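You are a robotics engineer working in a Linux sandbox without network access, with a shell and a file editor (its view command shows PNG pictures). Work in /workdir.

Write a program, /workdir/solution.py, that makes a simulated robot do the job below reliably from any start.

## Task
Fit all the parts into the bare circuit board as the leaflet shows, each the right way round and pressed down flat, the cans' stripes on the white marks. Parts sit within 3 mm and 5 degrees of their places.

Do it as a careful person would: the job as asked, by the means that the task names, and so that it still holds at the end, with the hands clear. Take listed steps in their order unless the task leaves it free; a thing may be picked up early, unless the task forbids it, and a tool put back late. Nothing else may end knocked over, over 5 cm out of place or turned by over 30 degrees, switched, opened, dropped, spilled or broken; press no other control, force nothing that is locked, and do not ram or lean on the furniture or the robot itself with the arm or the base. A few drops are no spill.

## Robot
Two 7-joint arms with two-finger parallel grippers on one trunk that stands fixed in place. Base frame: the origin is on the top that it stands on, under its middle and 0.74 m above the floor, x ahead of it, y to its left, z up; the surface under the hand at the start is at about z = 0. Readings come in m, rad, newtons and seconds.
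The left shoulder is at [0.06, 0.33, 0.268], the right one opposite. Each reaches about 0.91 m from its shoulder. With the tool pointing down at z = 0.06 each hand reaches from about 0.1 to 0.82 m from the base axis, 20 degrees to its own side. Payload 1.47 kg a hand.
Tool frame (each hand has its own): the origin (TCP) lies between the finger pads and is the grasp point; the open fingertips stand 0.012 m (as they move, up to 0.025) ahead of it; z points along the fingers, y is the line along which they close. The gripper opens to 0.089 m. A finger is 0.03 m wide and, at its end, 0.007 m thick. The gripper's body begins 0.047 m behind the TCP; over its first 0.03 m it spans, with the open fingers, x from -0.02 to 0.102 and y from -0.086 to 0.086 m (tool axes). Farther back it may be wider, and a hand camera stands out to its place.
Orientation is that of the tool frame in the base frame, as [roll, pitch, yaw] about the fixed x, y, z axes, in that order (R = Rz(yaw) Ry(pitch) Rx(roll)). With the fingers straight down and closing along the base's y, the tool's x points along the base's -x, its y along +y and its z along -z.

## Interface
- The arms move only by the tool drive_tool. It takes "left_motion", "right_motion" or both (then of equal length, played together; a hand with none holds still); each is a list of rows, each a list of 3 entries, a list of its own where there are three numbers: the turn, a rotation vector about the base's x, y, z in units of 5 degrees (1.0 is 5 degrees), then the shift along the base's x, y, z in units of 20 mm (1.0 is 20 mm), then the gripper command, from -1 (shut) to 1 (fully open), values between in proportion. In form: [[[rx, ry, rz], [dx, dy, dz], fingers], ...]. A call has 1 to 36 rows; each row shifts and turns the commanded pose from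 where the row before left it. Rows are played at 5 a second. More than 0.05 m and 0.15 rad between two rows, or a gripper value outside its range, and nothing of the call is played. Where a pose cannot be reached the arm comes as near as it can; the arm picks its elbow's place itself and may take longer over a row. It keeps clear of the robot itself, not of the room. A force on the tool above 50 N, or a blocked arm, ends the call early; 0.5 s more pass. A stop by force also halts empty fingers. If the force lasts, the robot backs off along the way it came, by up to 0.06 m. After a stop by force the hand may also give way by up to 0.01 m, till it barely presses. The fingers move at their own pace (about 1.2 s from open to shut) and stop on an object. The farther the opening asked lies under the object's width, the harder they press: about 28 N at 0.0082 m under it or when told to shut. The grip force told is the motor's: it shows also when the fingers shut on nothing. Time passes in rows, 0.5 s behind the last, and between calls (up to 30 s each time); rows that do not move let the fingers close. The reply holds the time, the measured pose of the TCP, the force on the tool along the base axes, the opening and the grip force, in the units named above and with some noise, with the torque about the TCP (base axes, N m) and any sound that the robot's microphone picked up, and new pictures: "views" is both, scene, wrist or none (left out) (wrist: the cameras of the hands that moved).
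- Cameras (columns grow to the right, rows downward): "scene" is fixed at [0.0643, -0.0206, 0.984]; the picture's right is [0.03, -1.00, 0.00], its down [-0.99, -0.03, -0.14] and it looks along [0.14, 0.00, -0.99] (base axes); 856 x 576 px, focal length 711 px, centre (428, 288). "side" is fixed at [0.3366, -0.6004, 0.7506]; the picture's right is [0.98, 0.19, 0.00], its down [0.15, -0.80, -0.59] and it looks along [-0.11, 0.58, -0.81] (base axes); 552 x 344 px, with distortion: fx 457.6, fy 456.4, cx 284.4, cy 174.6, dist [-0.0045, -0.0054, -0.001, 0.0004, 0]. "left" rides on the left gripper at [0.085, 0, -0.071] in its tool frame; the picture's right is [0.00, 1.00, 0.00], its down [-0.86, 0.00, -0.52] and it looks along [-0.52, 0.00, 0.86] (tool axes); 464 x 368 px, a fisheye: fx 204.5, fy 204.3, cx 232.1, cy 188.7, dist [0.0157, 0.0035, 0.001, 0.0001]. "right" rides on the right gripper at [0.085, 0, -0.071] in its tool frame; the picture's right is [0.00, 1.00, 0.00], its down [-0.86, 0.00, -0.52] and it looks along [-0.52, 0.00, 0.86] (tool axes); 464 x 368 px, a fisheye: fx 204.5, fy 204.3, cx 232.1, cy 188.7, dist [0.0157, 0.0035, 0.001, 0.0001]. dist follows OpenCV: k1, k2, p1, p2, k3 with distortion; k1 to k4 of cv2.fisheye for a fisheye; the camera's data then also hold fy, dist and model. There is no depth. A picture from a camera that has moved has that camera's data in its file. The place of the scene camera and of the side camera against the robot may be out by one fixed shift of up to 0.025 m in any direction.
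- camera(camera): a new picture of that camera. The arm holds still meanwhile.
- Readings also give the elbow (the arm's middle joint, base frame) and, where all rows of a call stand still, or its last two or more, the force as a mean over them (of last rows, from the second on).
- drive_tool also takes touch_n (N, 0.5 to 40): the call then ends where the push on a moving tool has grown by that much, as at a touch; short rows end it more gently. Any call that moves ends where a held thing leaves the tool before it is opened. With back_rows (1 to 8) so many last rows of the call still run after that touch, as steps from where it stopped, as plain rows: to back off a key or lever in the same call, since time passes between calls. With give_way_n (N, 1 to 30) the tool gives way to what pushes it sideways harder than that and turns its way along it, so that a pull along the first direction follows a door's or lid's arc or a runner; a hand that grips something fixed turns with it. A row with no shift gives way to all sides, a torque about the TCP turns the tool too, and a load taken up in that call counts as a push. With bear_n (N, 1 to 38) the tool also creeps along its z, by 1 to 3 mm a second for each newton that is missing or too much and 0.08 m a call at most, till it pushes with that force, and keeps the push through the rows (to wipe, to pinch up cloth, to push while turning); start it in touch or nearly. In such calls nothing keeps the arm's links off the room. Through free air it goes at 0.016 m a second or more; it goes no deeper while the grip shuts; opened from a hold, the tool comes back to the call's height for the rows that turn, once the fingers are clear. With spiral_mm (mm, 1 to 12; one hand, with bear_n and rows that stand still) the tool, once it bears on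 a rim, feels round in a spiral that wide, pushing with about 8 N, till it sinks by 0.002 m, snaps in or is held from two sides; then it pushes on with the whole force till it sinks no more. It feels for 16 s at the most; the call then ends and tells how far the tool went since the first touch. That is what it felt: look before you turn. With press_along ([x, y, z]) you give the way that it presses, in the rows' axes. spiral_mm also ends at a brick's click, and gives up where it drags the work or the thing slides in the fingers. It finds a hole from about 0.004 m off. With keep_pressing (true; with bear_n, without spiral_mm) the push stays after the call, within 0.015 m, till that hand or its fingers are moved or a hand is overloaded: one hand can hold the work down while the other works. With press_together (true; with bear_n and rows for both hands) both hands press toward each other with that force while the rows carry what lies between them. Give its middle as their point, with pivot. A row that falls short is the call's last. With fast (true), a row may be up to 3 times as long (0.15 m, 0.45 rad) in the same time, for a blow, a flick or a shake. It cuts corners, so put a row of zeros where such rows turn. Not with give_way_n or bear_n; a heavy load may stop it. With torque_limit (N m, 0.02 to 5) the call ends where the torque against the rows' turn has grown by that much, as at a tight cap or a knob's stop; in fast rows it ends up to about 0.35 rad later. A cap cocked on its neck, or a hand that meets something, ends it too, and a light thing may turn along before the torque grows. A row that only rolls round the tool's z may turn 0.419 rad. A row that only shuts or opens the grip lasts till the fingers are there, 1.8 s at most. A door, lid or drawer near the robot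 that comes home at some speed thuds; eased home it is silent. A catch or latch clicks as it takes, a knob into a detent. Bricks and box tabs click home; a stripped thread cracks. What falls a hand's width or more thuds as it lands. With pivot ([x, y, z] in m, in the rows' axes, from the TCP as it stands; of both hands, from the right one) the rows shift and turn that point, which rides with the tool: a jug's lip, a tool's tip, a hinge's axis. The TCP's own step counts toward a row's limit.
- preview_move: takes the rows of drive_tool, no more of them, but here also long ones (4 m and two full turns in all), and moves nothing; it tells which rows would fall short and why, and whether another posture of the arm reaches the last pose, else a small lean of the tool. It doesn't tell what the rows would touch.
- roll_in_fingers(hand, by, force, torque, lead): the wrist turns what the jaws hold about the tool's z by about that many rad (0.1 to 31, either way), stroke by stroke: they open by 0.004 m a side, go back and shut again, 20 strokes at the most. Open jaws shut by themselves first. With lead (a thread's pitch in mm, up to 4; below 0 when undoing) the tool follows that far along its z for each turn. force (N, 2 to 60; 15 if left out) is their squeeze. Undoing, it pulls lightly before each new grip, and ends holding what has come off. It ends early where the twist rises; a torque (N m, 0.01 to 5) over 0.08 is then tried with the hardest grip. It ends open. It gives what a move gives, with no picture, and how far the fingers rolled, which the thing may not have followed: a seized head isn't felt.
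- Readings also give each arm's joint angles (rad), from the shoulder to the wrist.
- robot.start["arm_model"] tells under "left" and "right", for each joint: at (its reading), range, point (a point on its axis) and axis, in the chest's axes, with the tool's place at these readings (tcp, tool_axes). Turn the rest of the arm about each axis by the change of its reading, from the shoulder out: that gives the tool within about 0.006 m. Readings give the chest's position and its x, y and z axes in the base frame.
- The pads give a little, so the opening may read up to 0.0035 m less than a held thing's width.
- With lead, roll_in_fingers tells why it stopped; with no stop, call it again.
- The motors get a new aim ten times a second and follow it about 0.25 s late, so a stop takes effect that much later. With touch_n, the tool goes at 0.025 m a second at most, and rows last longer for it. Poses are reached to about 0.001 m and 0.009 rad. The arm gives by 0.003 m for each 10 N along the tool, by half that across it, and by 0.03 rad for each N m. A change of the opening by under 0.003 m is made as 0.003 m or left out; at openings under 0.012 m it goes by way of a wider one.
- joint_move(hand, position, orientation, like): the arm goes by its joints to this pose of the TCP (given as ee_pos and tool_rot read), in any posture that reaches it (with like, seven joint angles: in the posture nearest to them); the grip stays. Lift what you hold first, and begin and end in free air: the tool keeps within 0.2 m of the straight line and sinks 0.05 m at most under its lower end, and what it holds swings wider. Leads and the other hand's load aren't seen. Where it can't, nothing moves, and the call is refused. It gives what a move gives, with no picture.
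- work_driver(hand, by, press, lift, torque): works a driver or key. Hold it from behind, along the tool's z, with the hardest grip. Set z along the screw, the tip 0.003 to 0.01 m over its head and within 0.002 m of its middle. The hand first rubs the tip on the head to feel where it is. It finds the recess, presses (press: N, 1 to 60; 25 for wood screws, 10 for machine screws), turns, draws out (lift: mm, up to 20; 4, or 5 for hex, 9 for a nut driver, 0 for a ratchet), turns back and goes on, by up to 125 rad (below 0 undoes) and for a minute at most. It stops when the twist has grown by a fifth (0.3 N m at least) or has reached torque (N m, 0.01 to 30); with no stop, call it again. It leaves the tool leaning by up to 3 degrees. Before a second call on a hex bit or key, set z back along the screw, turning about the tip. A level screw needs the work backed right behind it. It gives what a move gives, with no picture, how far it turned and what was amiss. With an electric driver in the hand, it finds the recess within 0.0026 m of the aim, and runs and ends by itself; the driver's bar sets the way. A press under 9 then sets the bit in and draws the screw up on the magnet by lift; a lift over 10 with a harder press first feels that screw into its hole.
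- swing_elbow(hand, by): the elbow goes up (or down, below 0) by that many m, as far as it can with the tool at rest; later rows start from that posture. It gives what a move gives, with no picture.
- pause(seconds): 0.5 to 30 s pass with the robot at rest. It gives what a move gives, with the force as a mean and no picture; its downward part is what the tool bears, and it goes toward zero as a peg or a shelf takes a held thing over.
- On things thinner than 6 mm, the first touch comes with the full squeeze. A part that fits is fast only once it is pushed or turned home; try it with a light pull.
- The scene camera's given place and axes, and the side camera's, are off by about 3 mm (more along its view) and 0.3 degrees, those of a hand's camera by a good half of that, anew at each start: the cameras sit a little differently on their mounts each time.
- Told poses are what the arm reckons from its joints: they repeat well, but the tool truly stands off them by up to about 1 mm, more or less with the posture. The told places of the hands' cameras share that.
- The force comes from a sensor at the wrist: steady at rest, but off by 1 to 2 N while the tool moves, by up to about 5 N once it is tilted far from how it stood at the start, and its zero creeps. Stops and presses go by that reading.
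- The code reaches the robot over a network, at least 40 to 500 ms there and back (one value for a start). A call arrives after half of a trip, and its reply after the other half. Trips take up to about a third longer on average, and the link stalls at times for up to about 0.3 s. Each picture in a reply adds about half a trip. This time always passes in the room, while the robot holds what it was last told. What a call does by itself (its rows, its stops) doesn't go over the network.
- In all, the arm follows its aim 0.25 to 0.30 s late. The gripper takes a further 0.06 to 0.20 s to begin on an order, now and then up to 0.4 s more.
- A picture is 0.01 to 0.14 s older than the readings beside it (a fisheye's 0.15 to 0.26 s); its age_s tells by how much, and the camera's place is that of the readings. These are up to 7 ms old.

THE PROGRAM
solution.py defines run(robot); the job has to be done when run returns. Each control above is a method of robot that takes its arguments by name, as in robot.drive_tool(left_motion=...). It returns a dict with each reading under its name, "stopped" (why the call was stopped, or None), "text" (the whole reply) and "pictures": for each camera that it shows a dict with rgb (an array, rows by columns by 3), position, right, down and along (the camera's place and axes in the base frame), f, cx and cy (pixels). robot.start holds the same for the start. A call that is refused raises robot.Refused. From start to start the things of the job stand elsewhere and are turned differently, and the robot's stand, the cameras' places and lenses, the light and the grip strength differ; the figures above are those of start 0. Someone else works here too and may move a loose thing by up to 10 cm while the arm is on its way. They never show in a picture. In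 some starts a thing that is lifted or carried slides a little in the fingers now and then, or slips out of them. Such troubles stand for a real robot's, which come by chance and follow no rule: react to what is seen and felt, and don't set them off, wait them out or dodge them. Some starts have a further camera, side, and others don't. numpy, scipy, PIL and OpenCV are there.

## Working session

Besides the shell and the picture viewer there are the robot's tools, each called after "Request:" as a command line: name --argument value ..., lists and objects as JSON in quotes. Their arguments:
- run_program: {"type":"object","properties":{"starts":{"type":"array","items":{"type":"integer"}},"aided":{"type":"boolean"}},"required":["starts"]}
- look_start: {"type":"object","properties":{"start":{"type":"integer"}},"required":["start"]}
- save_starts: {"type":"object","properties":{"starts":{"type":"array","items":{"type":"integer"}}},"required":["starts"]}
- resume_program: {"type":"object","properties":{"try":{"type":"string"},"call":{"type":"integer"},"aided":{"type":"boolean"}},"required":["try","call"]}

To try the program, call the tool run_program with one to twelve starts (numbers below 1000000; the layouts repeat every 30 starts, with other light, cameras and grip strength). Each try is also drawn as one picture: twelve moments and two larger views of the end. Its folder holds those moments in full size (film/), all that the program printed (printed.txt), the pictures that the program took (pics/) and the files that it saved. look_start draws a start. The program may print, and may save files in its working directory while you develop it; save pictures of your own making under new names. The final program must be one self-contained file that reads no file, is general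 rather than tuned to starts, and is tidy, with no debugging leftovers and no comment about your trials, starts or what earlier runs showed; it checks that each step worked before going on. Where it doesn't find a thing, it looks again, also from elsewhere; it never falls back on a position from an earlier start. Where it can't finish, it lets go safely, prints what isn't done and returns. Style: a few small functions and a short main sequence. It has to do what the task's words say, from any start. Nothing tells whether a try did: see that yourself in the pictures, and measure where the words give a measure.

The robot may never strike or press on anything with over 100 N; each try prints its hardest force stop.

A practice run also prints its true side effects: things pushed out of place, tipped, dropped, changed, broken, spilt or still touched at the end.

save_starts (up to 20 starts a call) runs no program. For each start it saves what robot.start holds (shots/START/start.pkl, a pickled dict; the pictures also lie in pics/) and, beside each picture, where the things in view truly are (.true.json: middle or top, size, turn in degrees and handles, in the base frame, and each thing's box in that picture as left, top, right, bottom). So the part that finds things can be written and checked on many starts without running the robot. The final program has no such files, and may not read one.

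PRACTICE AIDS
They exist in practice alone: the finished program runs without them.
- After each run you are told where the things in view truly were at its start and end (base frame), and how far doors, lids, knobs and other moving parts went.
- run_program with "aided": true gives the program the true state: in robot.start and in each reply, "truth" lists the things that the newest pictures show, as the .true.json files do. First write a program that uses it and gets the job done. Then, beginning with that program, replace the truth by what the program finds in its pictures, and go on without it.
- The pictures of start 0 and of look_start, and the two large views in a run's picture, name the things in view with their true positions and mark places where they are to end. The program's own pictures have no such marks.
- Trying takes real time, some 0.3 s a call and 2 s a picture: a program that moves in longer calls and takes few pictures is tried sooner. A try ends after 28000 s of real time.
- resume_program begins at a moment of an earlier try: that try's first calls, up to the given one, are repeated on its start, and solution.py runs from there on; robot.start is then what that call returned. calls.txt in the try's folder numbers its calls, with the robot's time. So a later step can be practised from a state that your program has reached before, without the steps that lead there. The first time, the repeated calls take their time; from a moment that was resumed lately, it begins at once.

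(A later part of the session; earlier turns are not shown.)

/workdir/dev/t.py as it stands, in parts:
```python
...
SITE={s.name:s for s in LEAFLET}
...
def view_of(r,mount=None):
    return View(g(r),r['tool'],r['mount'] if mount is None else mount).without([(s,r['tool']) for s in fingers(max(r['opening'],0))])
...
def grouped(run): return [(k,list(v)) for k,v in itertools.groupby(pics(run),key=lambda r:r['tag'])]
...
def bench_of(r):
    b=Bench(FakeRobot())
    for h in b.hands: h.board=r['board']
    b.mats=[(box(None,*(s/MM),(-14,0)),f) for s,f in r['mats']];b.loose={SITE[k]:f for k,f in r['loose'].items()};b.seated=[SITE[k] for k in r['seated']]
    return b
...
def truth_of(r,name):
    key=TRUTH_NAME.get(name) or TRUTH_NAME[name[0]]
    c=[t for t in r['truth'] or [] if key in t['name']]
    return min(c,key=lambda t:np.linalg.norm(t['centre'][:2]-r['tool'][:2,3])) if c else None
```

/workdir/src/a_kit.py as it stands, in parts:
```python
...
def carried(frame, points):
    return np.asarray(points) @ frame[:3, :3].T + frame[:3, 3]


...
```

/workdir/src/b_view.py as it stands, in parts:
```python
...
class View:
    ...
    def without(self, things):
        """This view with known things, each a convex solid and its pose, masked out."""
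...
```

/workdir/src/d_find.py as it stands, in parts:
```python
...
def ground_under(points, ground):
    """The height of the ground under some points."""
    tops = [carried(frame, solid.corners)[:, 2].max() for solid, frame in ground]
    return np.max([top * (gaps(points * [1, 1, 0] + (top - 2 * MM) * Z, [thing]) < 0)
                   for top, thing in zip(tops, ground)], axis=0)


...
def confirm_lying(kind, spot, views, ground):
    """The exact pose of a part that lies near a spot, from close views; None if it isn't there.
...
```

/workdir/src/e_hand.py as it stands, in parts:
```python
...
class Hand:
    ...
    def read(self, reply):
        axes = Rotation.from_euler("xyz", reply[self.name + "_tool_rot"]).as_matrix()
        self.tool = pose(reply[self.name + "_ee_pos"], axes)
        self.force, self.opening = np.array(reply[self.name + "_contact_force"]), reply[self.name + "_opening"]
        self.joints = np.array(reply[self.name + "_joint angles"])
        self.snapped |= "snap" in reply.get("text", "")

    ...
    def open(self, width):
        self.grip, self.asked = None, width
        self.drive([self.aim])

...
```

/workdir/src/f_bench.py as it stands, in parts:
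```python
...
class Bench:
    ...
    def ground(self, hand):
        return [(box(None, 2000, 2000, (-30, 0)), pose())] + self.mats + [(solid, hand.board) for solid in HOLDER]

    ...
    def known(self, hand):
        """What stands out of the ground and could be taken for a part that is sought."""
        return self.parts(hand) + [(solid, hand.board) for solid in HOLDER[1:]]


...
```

```bash
cd /workdir && grep -v -e 'cal ' -e ' press ' runs/031_start14/trace.txt | sed "s/array//g; s/  */ /g" | awk '/=====/{p=($0 ~ /C4/)} p' | cut -c1-520 | head -40; echo; grep -h 'did not get' runs/031_start*/trace.txt | sed "s/array//g; s/  */ /g" | cut -c1-200
```

```text
[1341] ===== brown can C4 call 995
[1347] choose left [(0.24, 'l', 74, 25, '*'), (0.4, 'l', 254, 25), (0.45, 'r', -5, 25)] 0.24
[1354] TROUBLE the left hand did not get where it was sent [('[ 1. -0.7 4. ][-0.4 -0.2 0.1]', ([ 259.3, -347.2, 91.2]), 74, ([ 1.3, 1. , -0. , 0.8, 0. , 1.3, -1.9]), ["left joints allow a turn about the tool's z of: [1.222, -5.236]", 'stops so far: 2, the hardest at 50 N'])] ['persist', 'fit', 'take_standing', 'travel', 'move']
[1358] TROUBLE the left hand did not get where it was sent [('[-1.2 2.4 -4.1][ 0.4 -0.1 0.2]', ([ 258.9, -300. , 130. ]), 72, ([ 1.3, 0.8, -0.1, 1.2, 0. , 1.2, -1.9]), ["left joints allow a turn about the tool's z of: [1.222, -5.236]", 'stops so far: 2, the hardest at 50 N'])] ['persist', 'fit', 'search', 'ever_wider_views', 'look_round', 'travel', 'move']
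[1369] spots [[260.0, -347.0, 34.0], [222.0, 11.0, 35.0], [214.0, 40.0, 25.0], [315.0, 64.0, 31.0]]
[1382] TROUBLE the left hand did not get where it was sent [('[ 7.5 223.9 39.9][0. 0.4 0.1]', ([ 259.7, -346.6, 90. ]), 14, ([ 3.1, -1. , -1.6, 2. , -1.1, 1.3, -2.4]), ['left hand out of reach, approached as far as the arm can: row 8 (row 8: joint 1 at its end (1 is at the shoulder); short by 0.032 m and 0.0 rad)', "left joints allow a turn about the tool's z of: [0.698, -5.411]", 'stops so far: 2, the hardest at 50 N'])] ['persist', 'fit', 'search', 'inspect', 'travel', 'move']
[1383] REFUSED joint_move it found no way there; nothing moved
[1409] spots [[259.0, -348.0, 33.0], [310.0, 1.0, 30.0], [262.0, 7.0, 34.0], [224.0, 72.0, 33.0]]
[1420] PREVIEW left hand would fall short: row 7, 8, 9 (row 7: joint 1 at its end (1 is at the shoulder); short by 0.227 m and 0.0 rad; another posture of the arm reaches the last pose)
[1429] TROUBLE the left hand did not get where it was sent [('[ 7. 223.9 38.7][-0.3 -0.3 0.1]', ([ 259.4, -347.8, 90. ]), 14, ([ 3.1, -1. , -1.6, 2. , -1.1, 1.3, -2.3]), ['left hand out of reach, approached as far as the arm can: row 36 (row 36: joint 1 at its end (1 is at the shoulder); short by 0.032 m and 0.0 rad)', "left joints allow a turn about the tool's z of: [0.698, -5.411]", 'stops so far: 2, the hardest at 50 N'])] ['persist', 'fit', 'search', 'inspect', 'travel', 'move']
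[1430] REFUSED joint_move it found no way there; nothing moved
[1445] spots [[260.0, -352.0, 32.0], [459.0, 142.0, 13.0]]
[1445] PREVIEW left hand would fall short: row 7, 8, 9 (row 7: joint 1 at its end (1 is at the shoulder); short by 0.229 m and 0.0 rad; another posture of the arm reaches the last pose)
[1458] TROUBLE the left hand did not get where it was sent [('[ 7.2 229. 40.5][ 0.2 -0.1 -0.1]', ([ 260.4, -351.8, 90. ]), 14, ([ 3.1, -1.1, -1.6, 2. , -1.1, 1.4, -2.3]), ['left hand out of reach, approached as far as the arm can: row 7 (row 7: joint 1 at its end (1 is at the shoulder); short by 0.033 m and 0.0 rad)', "left joints allow a turn about the tool's z of: [0.698, -5.411]", 'stops so far: 2, the hardest at 50 N'])] ['persist', 'fit', 'search', 'inspect', 'travel', 'move']
[1460] REFUSED joint_move it found no way there; nothing moved
[1474] spots [[260.0, -352.0, 32.0], [457.0, 139.0, 13.0]]
[1474] PREVIEW left hand would fall short: row 7, 8, 9 (row 7: joint 1 at its end (1 is at the shoulder); short by 0.229 m and 0.0 rad; another posture of the arm reaches the last pose)
[1487] TROUBLE the left hand did not get where it was sent [('[ 6.5 228.5 40.2][ 0. -0.1 0.4]', ([ 259.6, -352.1, 90. ]), 14, ([ 3.1, -1.1, -1.6, 2. , -1.1, 1.4, -2.3]), ['left hand out of reach, approached as far as the arm can: row 7 (row 7: joint 1 at its end (1 is at the shoulder); short by 0.033 m and 0.0 rad)', "left joints allow a turn about the tool's z of: [0.698, -5.411]", 'stops so far: 2, the hardest at 50 N'])] ['persist', 'fit', 'search', 'inspect', 'travel', 'move']
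[1489] REFUSED joint_move it found no way there; nothing moved
[1514] spots [[436.0, 152.0, 12.0]]
[1525] PREVIEW right hand would fall short: row 7, 8, 9 (row 7: joint 1 at its end (1 is at the shoulder); short by 0.028 m and 0.0 rad; another posture of the arm reaches the last pose)
[1534] TROUBLE the right hand did not get where it was sent [('[-13.3 -25.4 40.6][ 0.3 0.2 -0.1]', ([345.9, 151.9, 90. ]), -1, ([ 3.1, -1.1, -1.6, 1.8, -1.1, 1.4, -2.5]), ['right hand out of reach, approached as far as the arm can: row 1 (row 1: joint 1 at its end (1 is at the shoulder); short by 0.028 m and 0.0 rad)', "right joints allow a turn about the tool's z of: [5.411, -0.524]", 'stops so far: 2, the hardest at 50 N'])] ['persist', 'fit', 'search', 'inspect', 'travel', 'move']
[1541] swung right [ 0.5 0.3 0.6 1.6 -0.2 1.2 -3. ]
[1562] lying 4 (([433.7, 126.4, 5.7]), 'z', ([ -5.4, 99.3, -10.7]), 'x', ([-6.5, 10.3, 99.3])) []
[1562] choose right [(2.12, 'r', 48, 45, '*'), (2.26, 'l', 32, 45), (2.26, 'r', 48, 45)] 2.12
[1595] STOPPED 1118 stopped in row 3 (right hand): the force on the tool changed by as much as was asked; the commanded pose now lies on the row's line, as far along as t
[1595] TROUBLE the right hand did not get where it was sent [('[-2.3 8.6 47.3][ 0.7 -0.1 0.3]', ([433.7, 126.4, 33.8]), 48, ([ 0.9, 0.6, 0.1, 1.6, -0.1, 1. , -2.2]), ["right joints allow a turn about the tool's z of: [5.76, -1.047]", 'stops so far: 2, the hardest at 50 N', "stopped in row 3 (right hand): the force on the tool changed by as much as was asked; the commanded pose now lies on the row's line, as far along as the tool got"])] ['persist', 'fit', 'take_lying', 'pick_up', 'close_on', 'move']
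[1611] spots []
[1694] spots [[260.0, -350.0, 31.0]]
[1694] PREVIEW left hand would fall short: row 7, 8, 9 (row 7: joint 1 at its end (1 is at the shoulder); short by 0.229 m and 0.0 rad; another posture of the arm reaches the last pose)
[1709] TROUBLE the left hand did not get where it was sent [('[ 6.7 226.4 40. ][-0.4 0.3 -0. ]', ([ 260.4, -350.5, 90. ]), 14, ([ 3.1, -1. , -1.6, 2. , -1. , 1.3, -2.4]), ['left hand out of reach, approached as far as the arm can: row 5 (row 5: joint 1 at its end (1 is at the shoulder); short by 0.031 m and 0.0 rad)', "left joints allow a turn about the tool's z of: [0.698, -5.411]", 'stops so far: 2, the hardest at 50 N'])] ['persist', 'fit', 'search', 'inspect', 'travel', 'move']
[1710] REFUSED joint_move it found no way there; nothing moved
[1725] spots [[260.0, -348.0, 34.0], [457.0, 136.0, 18.0]]
[1725] PREVIEW left hand would fall short: row 7, 8, 9 (row 7: joint 1 at its end (1 is at the shoulder); short by 0.227 m and 0.0 rad; another posture of the arm reaches the last pose)
[1739] TROUBLE the left hand did not get where it was sent [('[ 7.9 225.2 40.8][ 0.1 -0.2 0.5]', ([ 260. , -348.3, 90. ]), 14, ([ 3.1, -1.1, -1.6, 2. , -1.1, 1.4, -2.3]), ['left hand out of reach, approached as far as the arm can: row 7 (row 7: joint 1 at its end (1 is at the shoulder); short by 0.032 m and 0.0 rad)', "left joints allow a turn about the tool's z of: [0.698, -5.411]", 'stops so far: 2, the hardest at 50 N'])] ['persist', 'fit', 'search', 'inspect', 'travel', 'move']
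[1740] REFUSED joint_move it found no way there; nothing moved
[1765] spots [[259.0, -348.0, 34.0], [313.0, -9.0, 31.0], [262.0, 7.0, 33.0]]
[1777] PREVIEW left hand would fall short: row 7, 8, 9 (row 7: joint 1 at its end (1 is at the shoulder); short by 0.224 m and 0.0 rad; another posture of the arm reaches the last pose)
[1786] TROUBLE the left hand did not get where it was sent [('[ 7.8 224. 40.8][-0.3 -0.3 0.3]', ([ 259. , -348.2, 90. ]), 14, ([ 3.1, -1. , -1.6, 2. , -1.1, 1.3, -2.3]), ['left hand out of reach, approached as far as the arm can: row 36 (row 36: joint 1 at its end (1 is at the shoulder); short by 0.032 m and 0.0 rad)', "left joints allow a turn about the tool's z of: [0.698, -5.411]", 'stops so far: 2, the hardest at 50 N'])] ['persist', 'fit', 'search', 'inspect', 'travel', 'move']
[1787] REFUSED joint_move it found no way there; nothing moved

[ 889] TROUBLE the right hand did not get where it was sent [('[ 18.2 -61.8 40.2][ 0.2 -0.2 -0.2]', ([218. , 180.8, 90. ]), 13, ([ 3.1, -1. , -1.6, 2.1, -1. , 1.3, -2.3]), ['right hand out of reach, a
[1818] TROUBLE the right hand did not get where it was sent [('[ 16.7 -59. 40.7][ 0.4 -0.2 -0.3]', ([220.8, 179.3, 90. ]), 12, ([ 3.1, -1. , -1.6, 2.1, -1.1, 1.3, -2.3]), ['right hand out of reach, ap
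[1931] TROUBLE the right hand did not get where it was sent [('[ 10.8 -42. 39.5][-0.2 0. -0.5]', ([228.3, 161.1, 90. ]), 11, ([ 3.1, -1. , -1.6, 2. , -1. , 1.3, -2.3]), ['right hand out of reach, appr
[1163] TROUBLE the right hand did not get where it was sent [('[ 4.2 6. -46.7][ 0.6 -0.6 -0.2]', ([287.2, -32.1, 130. ]), 233, ([ 0.6, -0. , 0.3, 2.5, 0. , 0.6, 0.9]), ["right joints allow a turn abou
[1354] TROUBLE the left hand did not get where it was sent [('[ 1. -0.7 4. ][-0.4 -0.2 0.1]', ([ 259.3, -347.2, 91.2]), 74, ([ 1.3, 1. , -0. , 0.8, 0. , 1.3, -1.9]), ["left joints allow a turn about t
[1358] TROUBLE the left hand did not get where it was sent [('[-1.2 2.4 -4.1][ 0.4 -0.1 0.2]', ([ 258.9, -300. , 130. ]), 72, ([ 1.3, 0.8, -0.1, 1.2, 0. , 1.2, -1.9]), ["left joints allow a turn about
[1382] TROUBLE the left hand did not get where it was sent [('[ 7.5 223.9 39.9][0. 0.4 0.1]', ([ 259.7, -346.6, 90. ]), 14, ([ 3.1, -1. , -1.6, 2. , -1.1, 1.3, -2.4]), ['left hand out of reach, approa
[1429] TROUBLE the left hand did not get where it was sent [('[ 7. 223.9 38.7][-0.3 -0.3 0.1]', ([ 259.4, -347.8, 90. ]), 14, ([ 3.1, -1. , -1.6, 2. , -1.1, 1.3, -2.3]), ['left hand out of reach, appr
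[1458] TROUBLE the left hand did not get where it was sent [('[ 7.2 229. 40.5][ 0.2 -0.1 -0.1]', ([ 260.4, -351.8, 90. ]), 14, ([ 3.1, -1.1, -1.6, 2. , -1.1, 1.4, -2.3]), ['left hand out of reach, app
[1487] TROUBLE the left hand did not get where it was sent [('[ 6.5 228.5 40.2][ 0. -0.1 0.4]', ([ 259.6, -352.1, 90. ]), 14, ([ 3.1, -1.1, -1.6, 2. , -1.1, 1.4, -2.3]), ['left hand out of reach, appr
[1534] TROUBLE the right hand did not get where it was sent [('[-13.3 -25.4 40.6][ 0.3 0.2 -0.1]', ([345.9, 151.9, 90. ]), -1, ([ 3.1, -1.1, -1.6, 1.8, -1.1, 1.4, -2.5]), ['right hand out of reach, ap
[1595] TROUBLE the right hand did not get where it was sent [('[-2.3 8.6 47.3][ 0.7 -0.1 0.3]', ([433.7, 126.4, 33.8]), 48, ([ 0.9, 0.6, 0.1, 1.6, -0.1, 1. , -2.2]), ["right joints allow a turn about 
[1709] TROUBLE the left hand did not get where it was sent [('[ 6.7 226.4 40. ][-0.4 0.3 -0. ]', ([ 260.4, -350.5, 90. ]), 14, ([ 3.1, -1. , -1.6, 2. , -1. , 1.3, -2.4]), ['left hand out of reach, app
[1739] TROUBLE the left hand did not get where it was sent [('[ 7.9 225.2 40.8][ 0.1 -0.2 0.5]', ([ 260. , -348.3, 90. ]), 14, ([ 3.1, -1.1, -1.6, 2. , -1.1, 1.4, -2.3]), ['left hand out of reach, app
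[1786] TROUBLE the left hand did not get where it was sent [('[ 7.8 224. 40.8][-0.3 -0.3 0.3]', ([ 259. , -348.2, 90. ]), 14, ([ 3.1, -1. , -1.6, 2. , -1.1, 1.3, -2.3]), ['left hand out of reach, appr
[1816] TROUBLE the left hand did not get where it was sent [('[ 7.5 226.1 41.1][-0.1 -0.1 0.1]', ([ 259.6, -349.5, 90. ]), 14, ([ 3.1, -1.1, -1.6, 2. , -1.1, 1.4, -2.3]), ['left hand out of reach, app
[ 483] TROUBLE the right hand did not get where it was sent [('[ 16.8 -54.8 39.7][0.1 0.4 0.1]', ([220.7, 174.3, 90. ]), 12, ([ 3.1, -1. , -1.6, 2.1, -1. , 1.3, -2.3]), ['right hand out of reach, appr
[ 566] TROUBLE the right hand did not get where it was sent [('[ 17.3 -55. 40.7][ 0. 0. -0.2]', ([219.7, 174. , 90. ]), 12, ([ 3.1, -0.9, -1.6, 2.1, -1. , 1.2, -2.3]), ['right hand out of reach, appro
[1221] TROUBLE the right hand did not get where it was sent [('[ 9. -60.8 68.6][ 0.1 -0. -1.2]', ([211.5, 176.2, 61.5]), 73, ([ 3.1, -0.9, -1.6, 2.1, -0.9, 1.2, -1.2]), ['right hand out of reach, appr
[1274] TROUBLE the right hand did not get where it was sent [('[ 18.8 -60. 39.6][ 0.1 0.2 -0.2]', ([218.4, 179.3, 90. ]), 13, ([ 3.1, -0.9, -1.6, 2.1, -1. , 1.3, -2.3]), ['right hand out of reach, app
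[1416] TROUBLE the right hand did not get where it was sent [('[ -2.4 -120.1 40.7][ 0.2 -0.1 -0.1]', ([276.8, 244.3, 90. ]), 9, ([ 3.1, -1. , -1.6, 2. , -1.1, 1.3, -2.4]), ['right hand out of reach, a
```

```bash
cd /workdir && cat dev/v28.py dev/fk.py | cut -c1-260
```

```text
exec(open('/workdir/dev/t.py').read())
runs=sys.argv[1].split(',');only=sys.argv[2:]
ims=[];OUT={}
for run in runs:
  for gi,((name,caller),rs) in enumerate(grouped(run)):
    if caller!='inspect' or len(rs)<3 or (only and name not in only): continue
    b=bench_of(rs[0]);h=b.hands[0];kind=SITE[name].kind;spot=np.r_[np.mean([r['tool'][:2,3] for r in rs],0),0];spot[2]=ground_under(spot,b.ground(h))+kind.size.min()/2
    views=[view_of(r).without(b.known(h)) for r in rs];t=time.time();F=confirm_lying(kind,spot,views,b.ground(h));T=truth_of(rs[-1],name)
    print(run,gi,name,T and (T['centre'],T['yaw'],T['tilt']),'%.0fs'%(time.time()-t),F is not None and (carried(F,kind.middle)*1000,F[:3,2],F[:3,0]))
    if F is not None:
        OUT[run,gi]=F;ims+=[crop(kind,F,v,150,margin=.007) for v in views[::2][:3]];ims+=[ims[-1]*0]*(-len(ims)%3)
sheet(ims,9,'v/a.png')
old=pickle.load(open('dev/lying.pkl','rb')) if os.path.exists('dev/lying.pkl') else {};old.update(OUT);pickle.dump(old,open('dev/lying.pkl','wb'))
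exec(open('/workdir/dev/t.py').read())
S=pickle.load(open('/workdir/shots/6/start.pkl','rb'));A=S['arm_model']['left']
def fk(q):
    T=np.eye(4);el=None
    for i in range(7):
        T=T@nudged(np.eye(4),np.r_[0,0,0,np.array(A['axis'][i])*(q[i]-A['at'][i])],np.array(A['point'][i]))
        if i==2: el=carried(T,A['point'][3])+.268*Z
    return pose(.268*Z)@T@pose(A['tcp'],np.array(A['tool_axes']).T),el
def ik(G,like):
    lo,hi=np.array(A['range']).T
    f=lambda q:np.r_[(fk(q)[0]-G)[:3,3]*100,turn_between(fk(q)[0],G)*30,(q-like)*.05]
    return least_squares(f,np.clip(like,lo+.01,hi-.01),bounds=(lo,hi)).x
if __name__=='__main__':
    print(fk([3.054,-.9,-1.6,2.1,-1,1.2,-2.3]))
    def heading(t):
        o=t[:2,3]-SHOULDERS[1];return (yaw_of(t)-np.degrees(np.arctan2(o[1],o[0]))+15)%360-15
    for stuck in ([3.054,-.9,-1.6,2.1,-1,1.2,-2.3],[3.054,-1,-1.6,2,-1.1,1.3,1.8]):
      F=fk(stuck)[0];F[2,3]=.24;q0=ik(F,np.array(stuck))
      for x,y in((.2,-.17),(.3,-.23),(.2,-.35)):
        G=pose([x,y,.24],F[:3,:3]);az=np.degrees(np.arctan2(y-.33,x-.06))
        for like in ([np.radians(-11-az),0,0,2.3,0,1,np.radians(heading(G)-175)],[2.2,.6,-1,2,.6,.9,np.radians(heading(G)-190)]):
            q1=ik(G,np.array(like));P=np.array([fk(q0+(q1-q0)*t)[0] for t in np.linspace(0,1,30)])
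            print((x,y),q1,'x',P[:,0,3].min().round(2),P[:,0,3].max().round(2),'z',P[:,2,3].min().round(2),P[:,2,3].max().round(2),'tilt',np.degrees(np.arccos(-P[:,2,2].clip(-1,1))).max().round())
```

```bash
cd /workdir && cat > dev/acc.py <<'E'
exec(open('/workdir/dev/t.py').read())
runs=sys.argv[1].split(',');_l=likeness;LAST={}
def likeness(kind,frames,views):
    c,s=_l(kind,frames,views);LAST.update(c=c,s=s,f=frames,v=views);return c,s
for run in runs:
  for gi,((name,caller),rs) in enumerate(grouped(run)):
    if caller!='inspect' or len(rs)<3: continue
    for rs in ([rs] if len(rs)<=6 else [rs[i:i+6] for i in range(0,len(rs),6)]):
      if len(rs)<3: continue
      b=bench_of(rs[0]);h=b.hands[0];kind=SITE[name].kind;spot=np.r_[np.max([r['tool'][0,3] for r in rs]),np.mean([r['tool'][1,3] for r in rs]),0]
      if (run,name)==('031_start14','C4'): spot[0]=.436
      spot[2]=ground_under(spot,b.ground(h))+kind.size.min()/2
      views=[view_of(r).without(b.known(h)) for r in rs];F=confirm_lying(kind,spot,views,b.ground(h));T=truth_of(rs[-1],name)
      i=LAST['s'].argmax();F=LAST['f'][i];per=[_l(kind,[F],[v])[0][0] for v in LAST['v']]
      print(run,gi,name,'miss %.0f'%(1000*np.linalg.norm(carried(F,kind.middle)[:2]-T['centre'][:2])) if T else None,'col %.2f'%LAST['c'][i],'score %.2f'%LAST['s'][i],np.array(per),flush=True)
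E
(python3 dev/acc.py 028_start4,028_start5,031_start14,031_start7 > /tmp/a1.txt 2>&1 &) ; timeout 560 python3 dev/acc.py 028_start6,028_start8,031_start9,031_start11 > /tmp/a2.txt 2>&1; cat /tmp/a1.txt /tmp/a2.txt
```

```text
028_start4 6 K1 miss 0 col 1.09 score -3.21 [1.38 1.42 1.45 1.15 0.22 0.86]
028_start4 13 C1 miss 3 col 1.55 score -0.62 [1.58 1.57 1.66 1.75 1.29 1.46]
028_start4 16 Q1 miss 2 col 1.34 score -4.94 [1.27 1.48 1.57 1.42 1.21 1.13]
028_start5 6 BZ miss 4 col 1.27 score -2.04 [1.51 1.03 1.21 1.45 1.2 ]
028_start5 9 J1 miss 255 col -0.10 score -6.75 [ 0.21 -0.14 -0.25 -0.22  0.11 -0.26]
028_start5 19 T1 None col 1.15 score -2.45 [1.15 1.17 1.14]
028_start6 10 C6 miss 4 col 1.29 score -1.17 [1.28 1.73 1.24 1.2  1.15 1.15]
028_start6 13 C2 miss 2 col 1.53 score -0.92 [1.68 1.46 1.62 1.65 1.31 1.51]
028_start6 18 L1 miss 2 col 0.98 score -2.47 [1.02 0.94 1.03 0.93 0.87 1.06]
028_start8 6 BZ miss 3 col 1.25 score -1.24 [1.35 1.45 1.15 1.06 1.5  1.12]
028_start8 9 T2 miss 3 col 0.68 score -1.77 [1.03 0.93 0.05 0.73]
028_start8 12 F2 miss 3 col 0.61 score -3.49 [ 0.87  0.51  0.53 -0.12  1.29]
028_start8 15 Q2 miss 3 col 0.96 score -1.45 [0.66 0.7  1.45 1.08 0.93 1.01]
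```

```bash
cd /workdir && sleep 420; cat /tmp/a1.txt; ps aux | grep acc.py | head
```

```text
028_start4 6 K1 miss 0 col 1.09 score -3.21 [1.38 1.42 1.45 1.15 0.22 0.86]
028_start4 13 C1 miss 3 col 1.55 score -0.62 [1.58 1.57 1.66 1.75 1.29 1.46]
028_start4 16 Q1 miss 2 col 1.34 score -4.94 [1.27 1.48 1.57 1.42 1.21 1.13]
028_start5 6 BZ miss 4 col 1.27 score -2.04 [1.51 1.03 1.21 1.45 1.2 ]
028_start5 9 J1 miss 255 col -0.10 score -6.75 [ 0.21 -0.14 -0.25 -0.22  0.11 -0.26]
028_start5 19 T1 None col 1.15 score -2.45 [1.15 1.17 1.14]
031_start14 21 Q1 miss 179 col -0.10 score -3.47 [-0.27 -0.4   0.01  0.13 -0.3   0.14]
031_start14 24 C4 miss 502 col 0.24 score -2.76 [0.31 0.25 0.28 0.1 ]
031_start7 9 J1 miss 4 col 1.37 score 0.66 [1.24 1.6  1.44 1.49 1.22 1.24]
agent     8484  0.0  0.0   4320  2700 ?        S    11:31   0:00 grep acc.py
```

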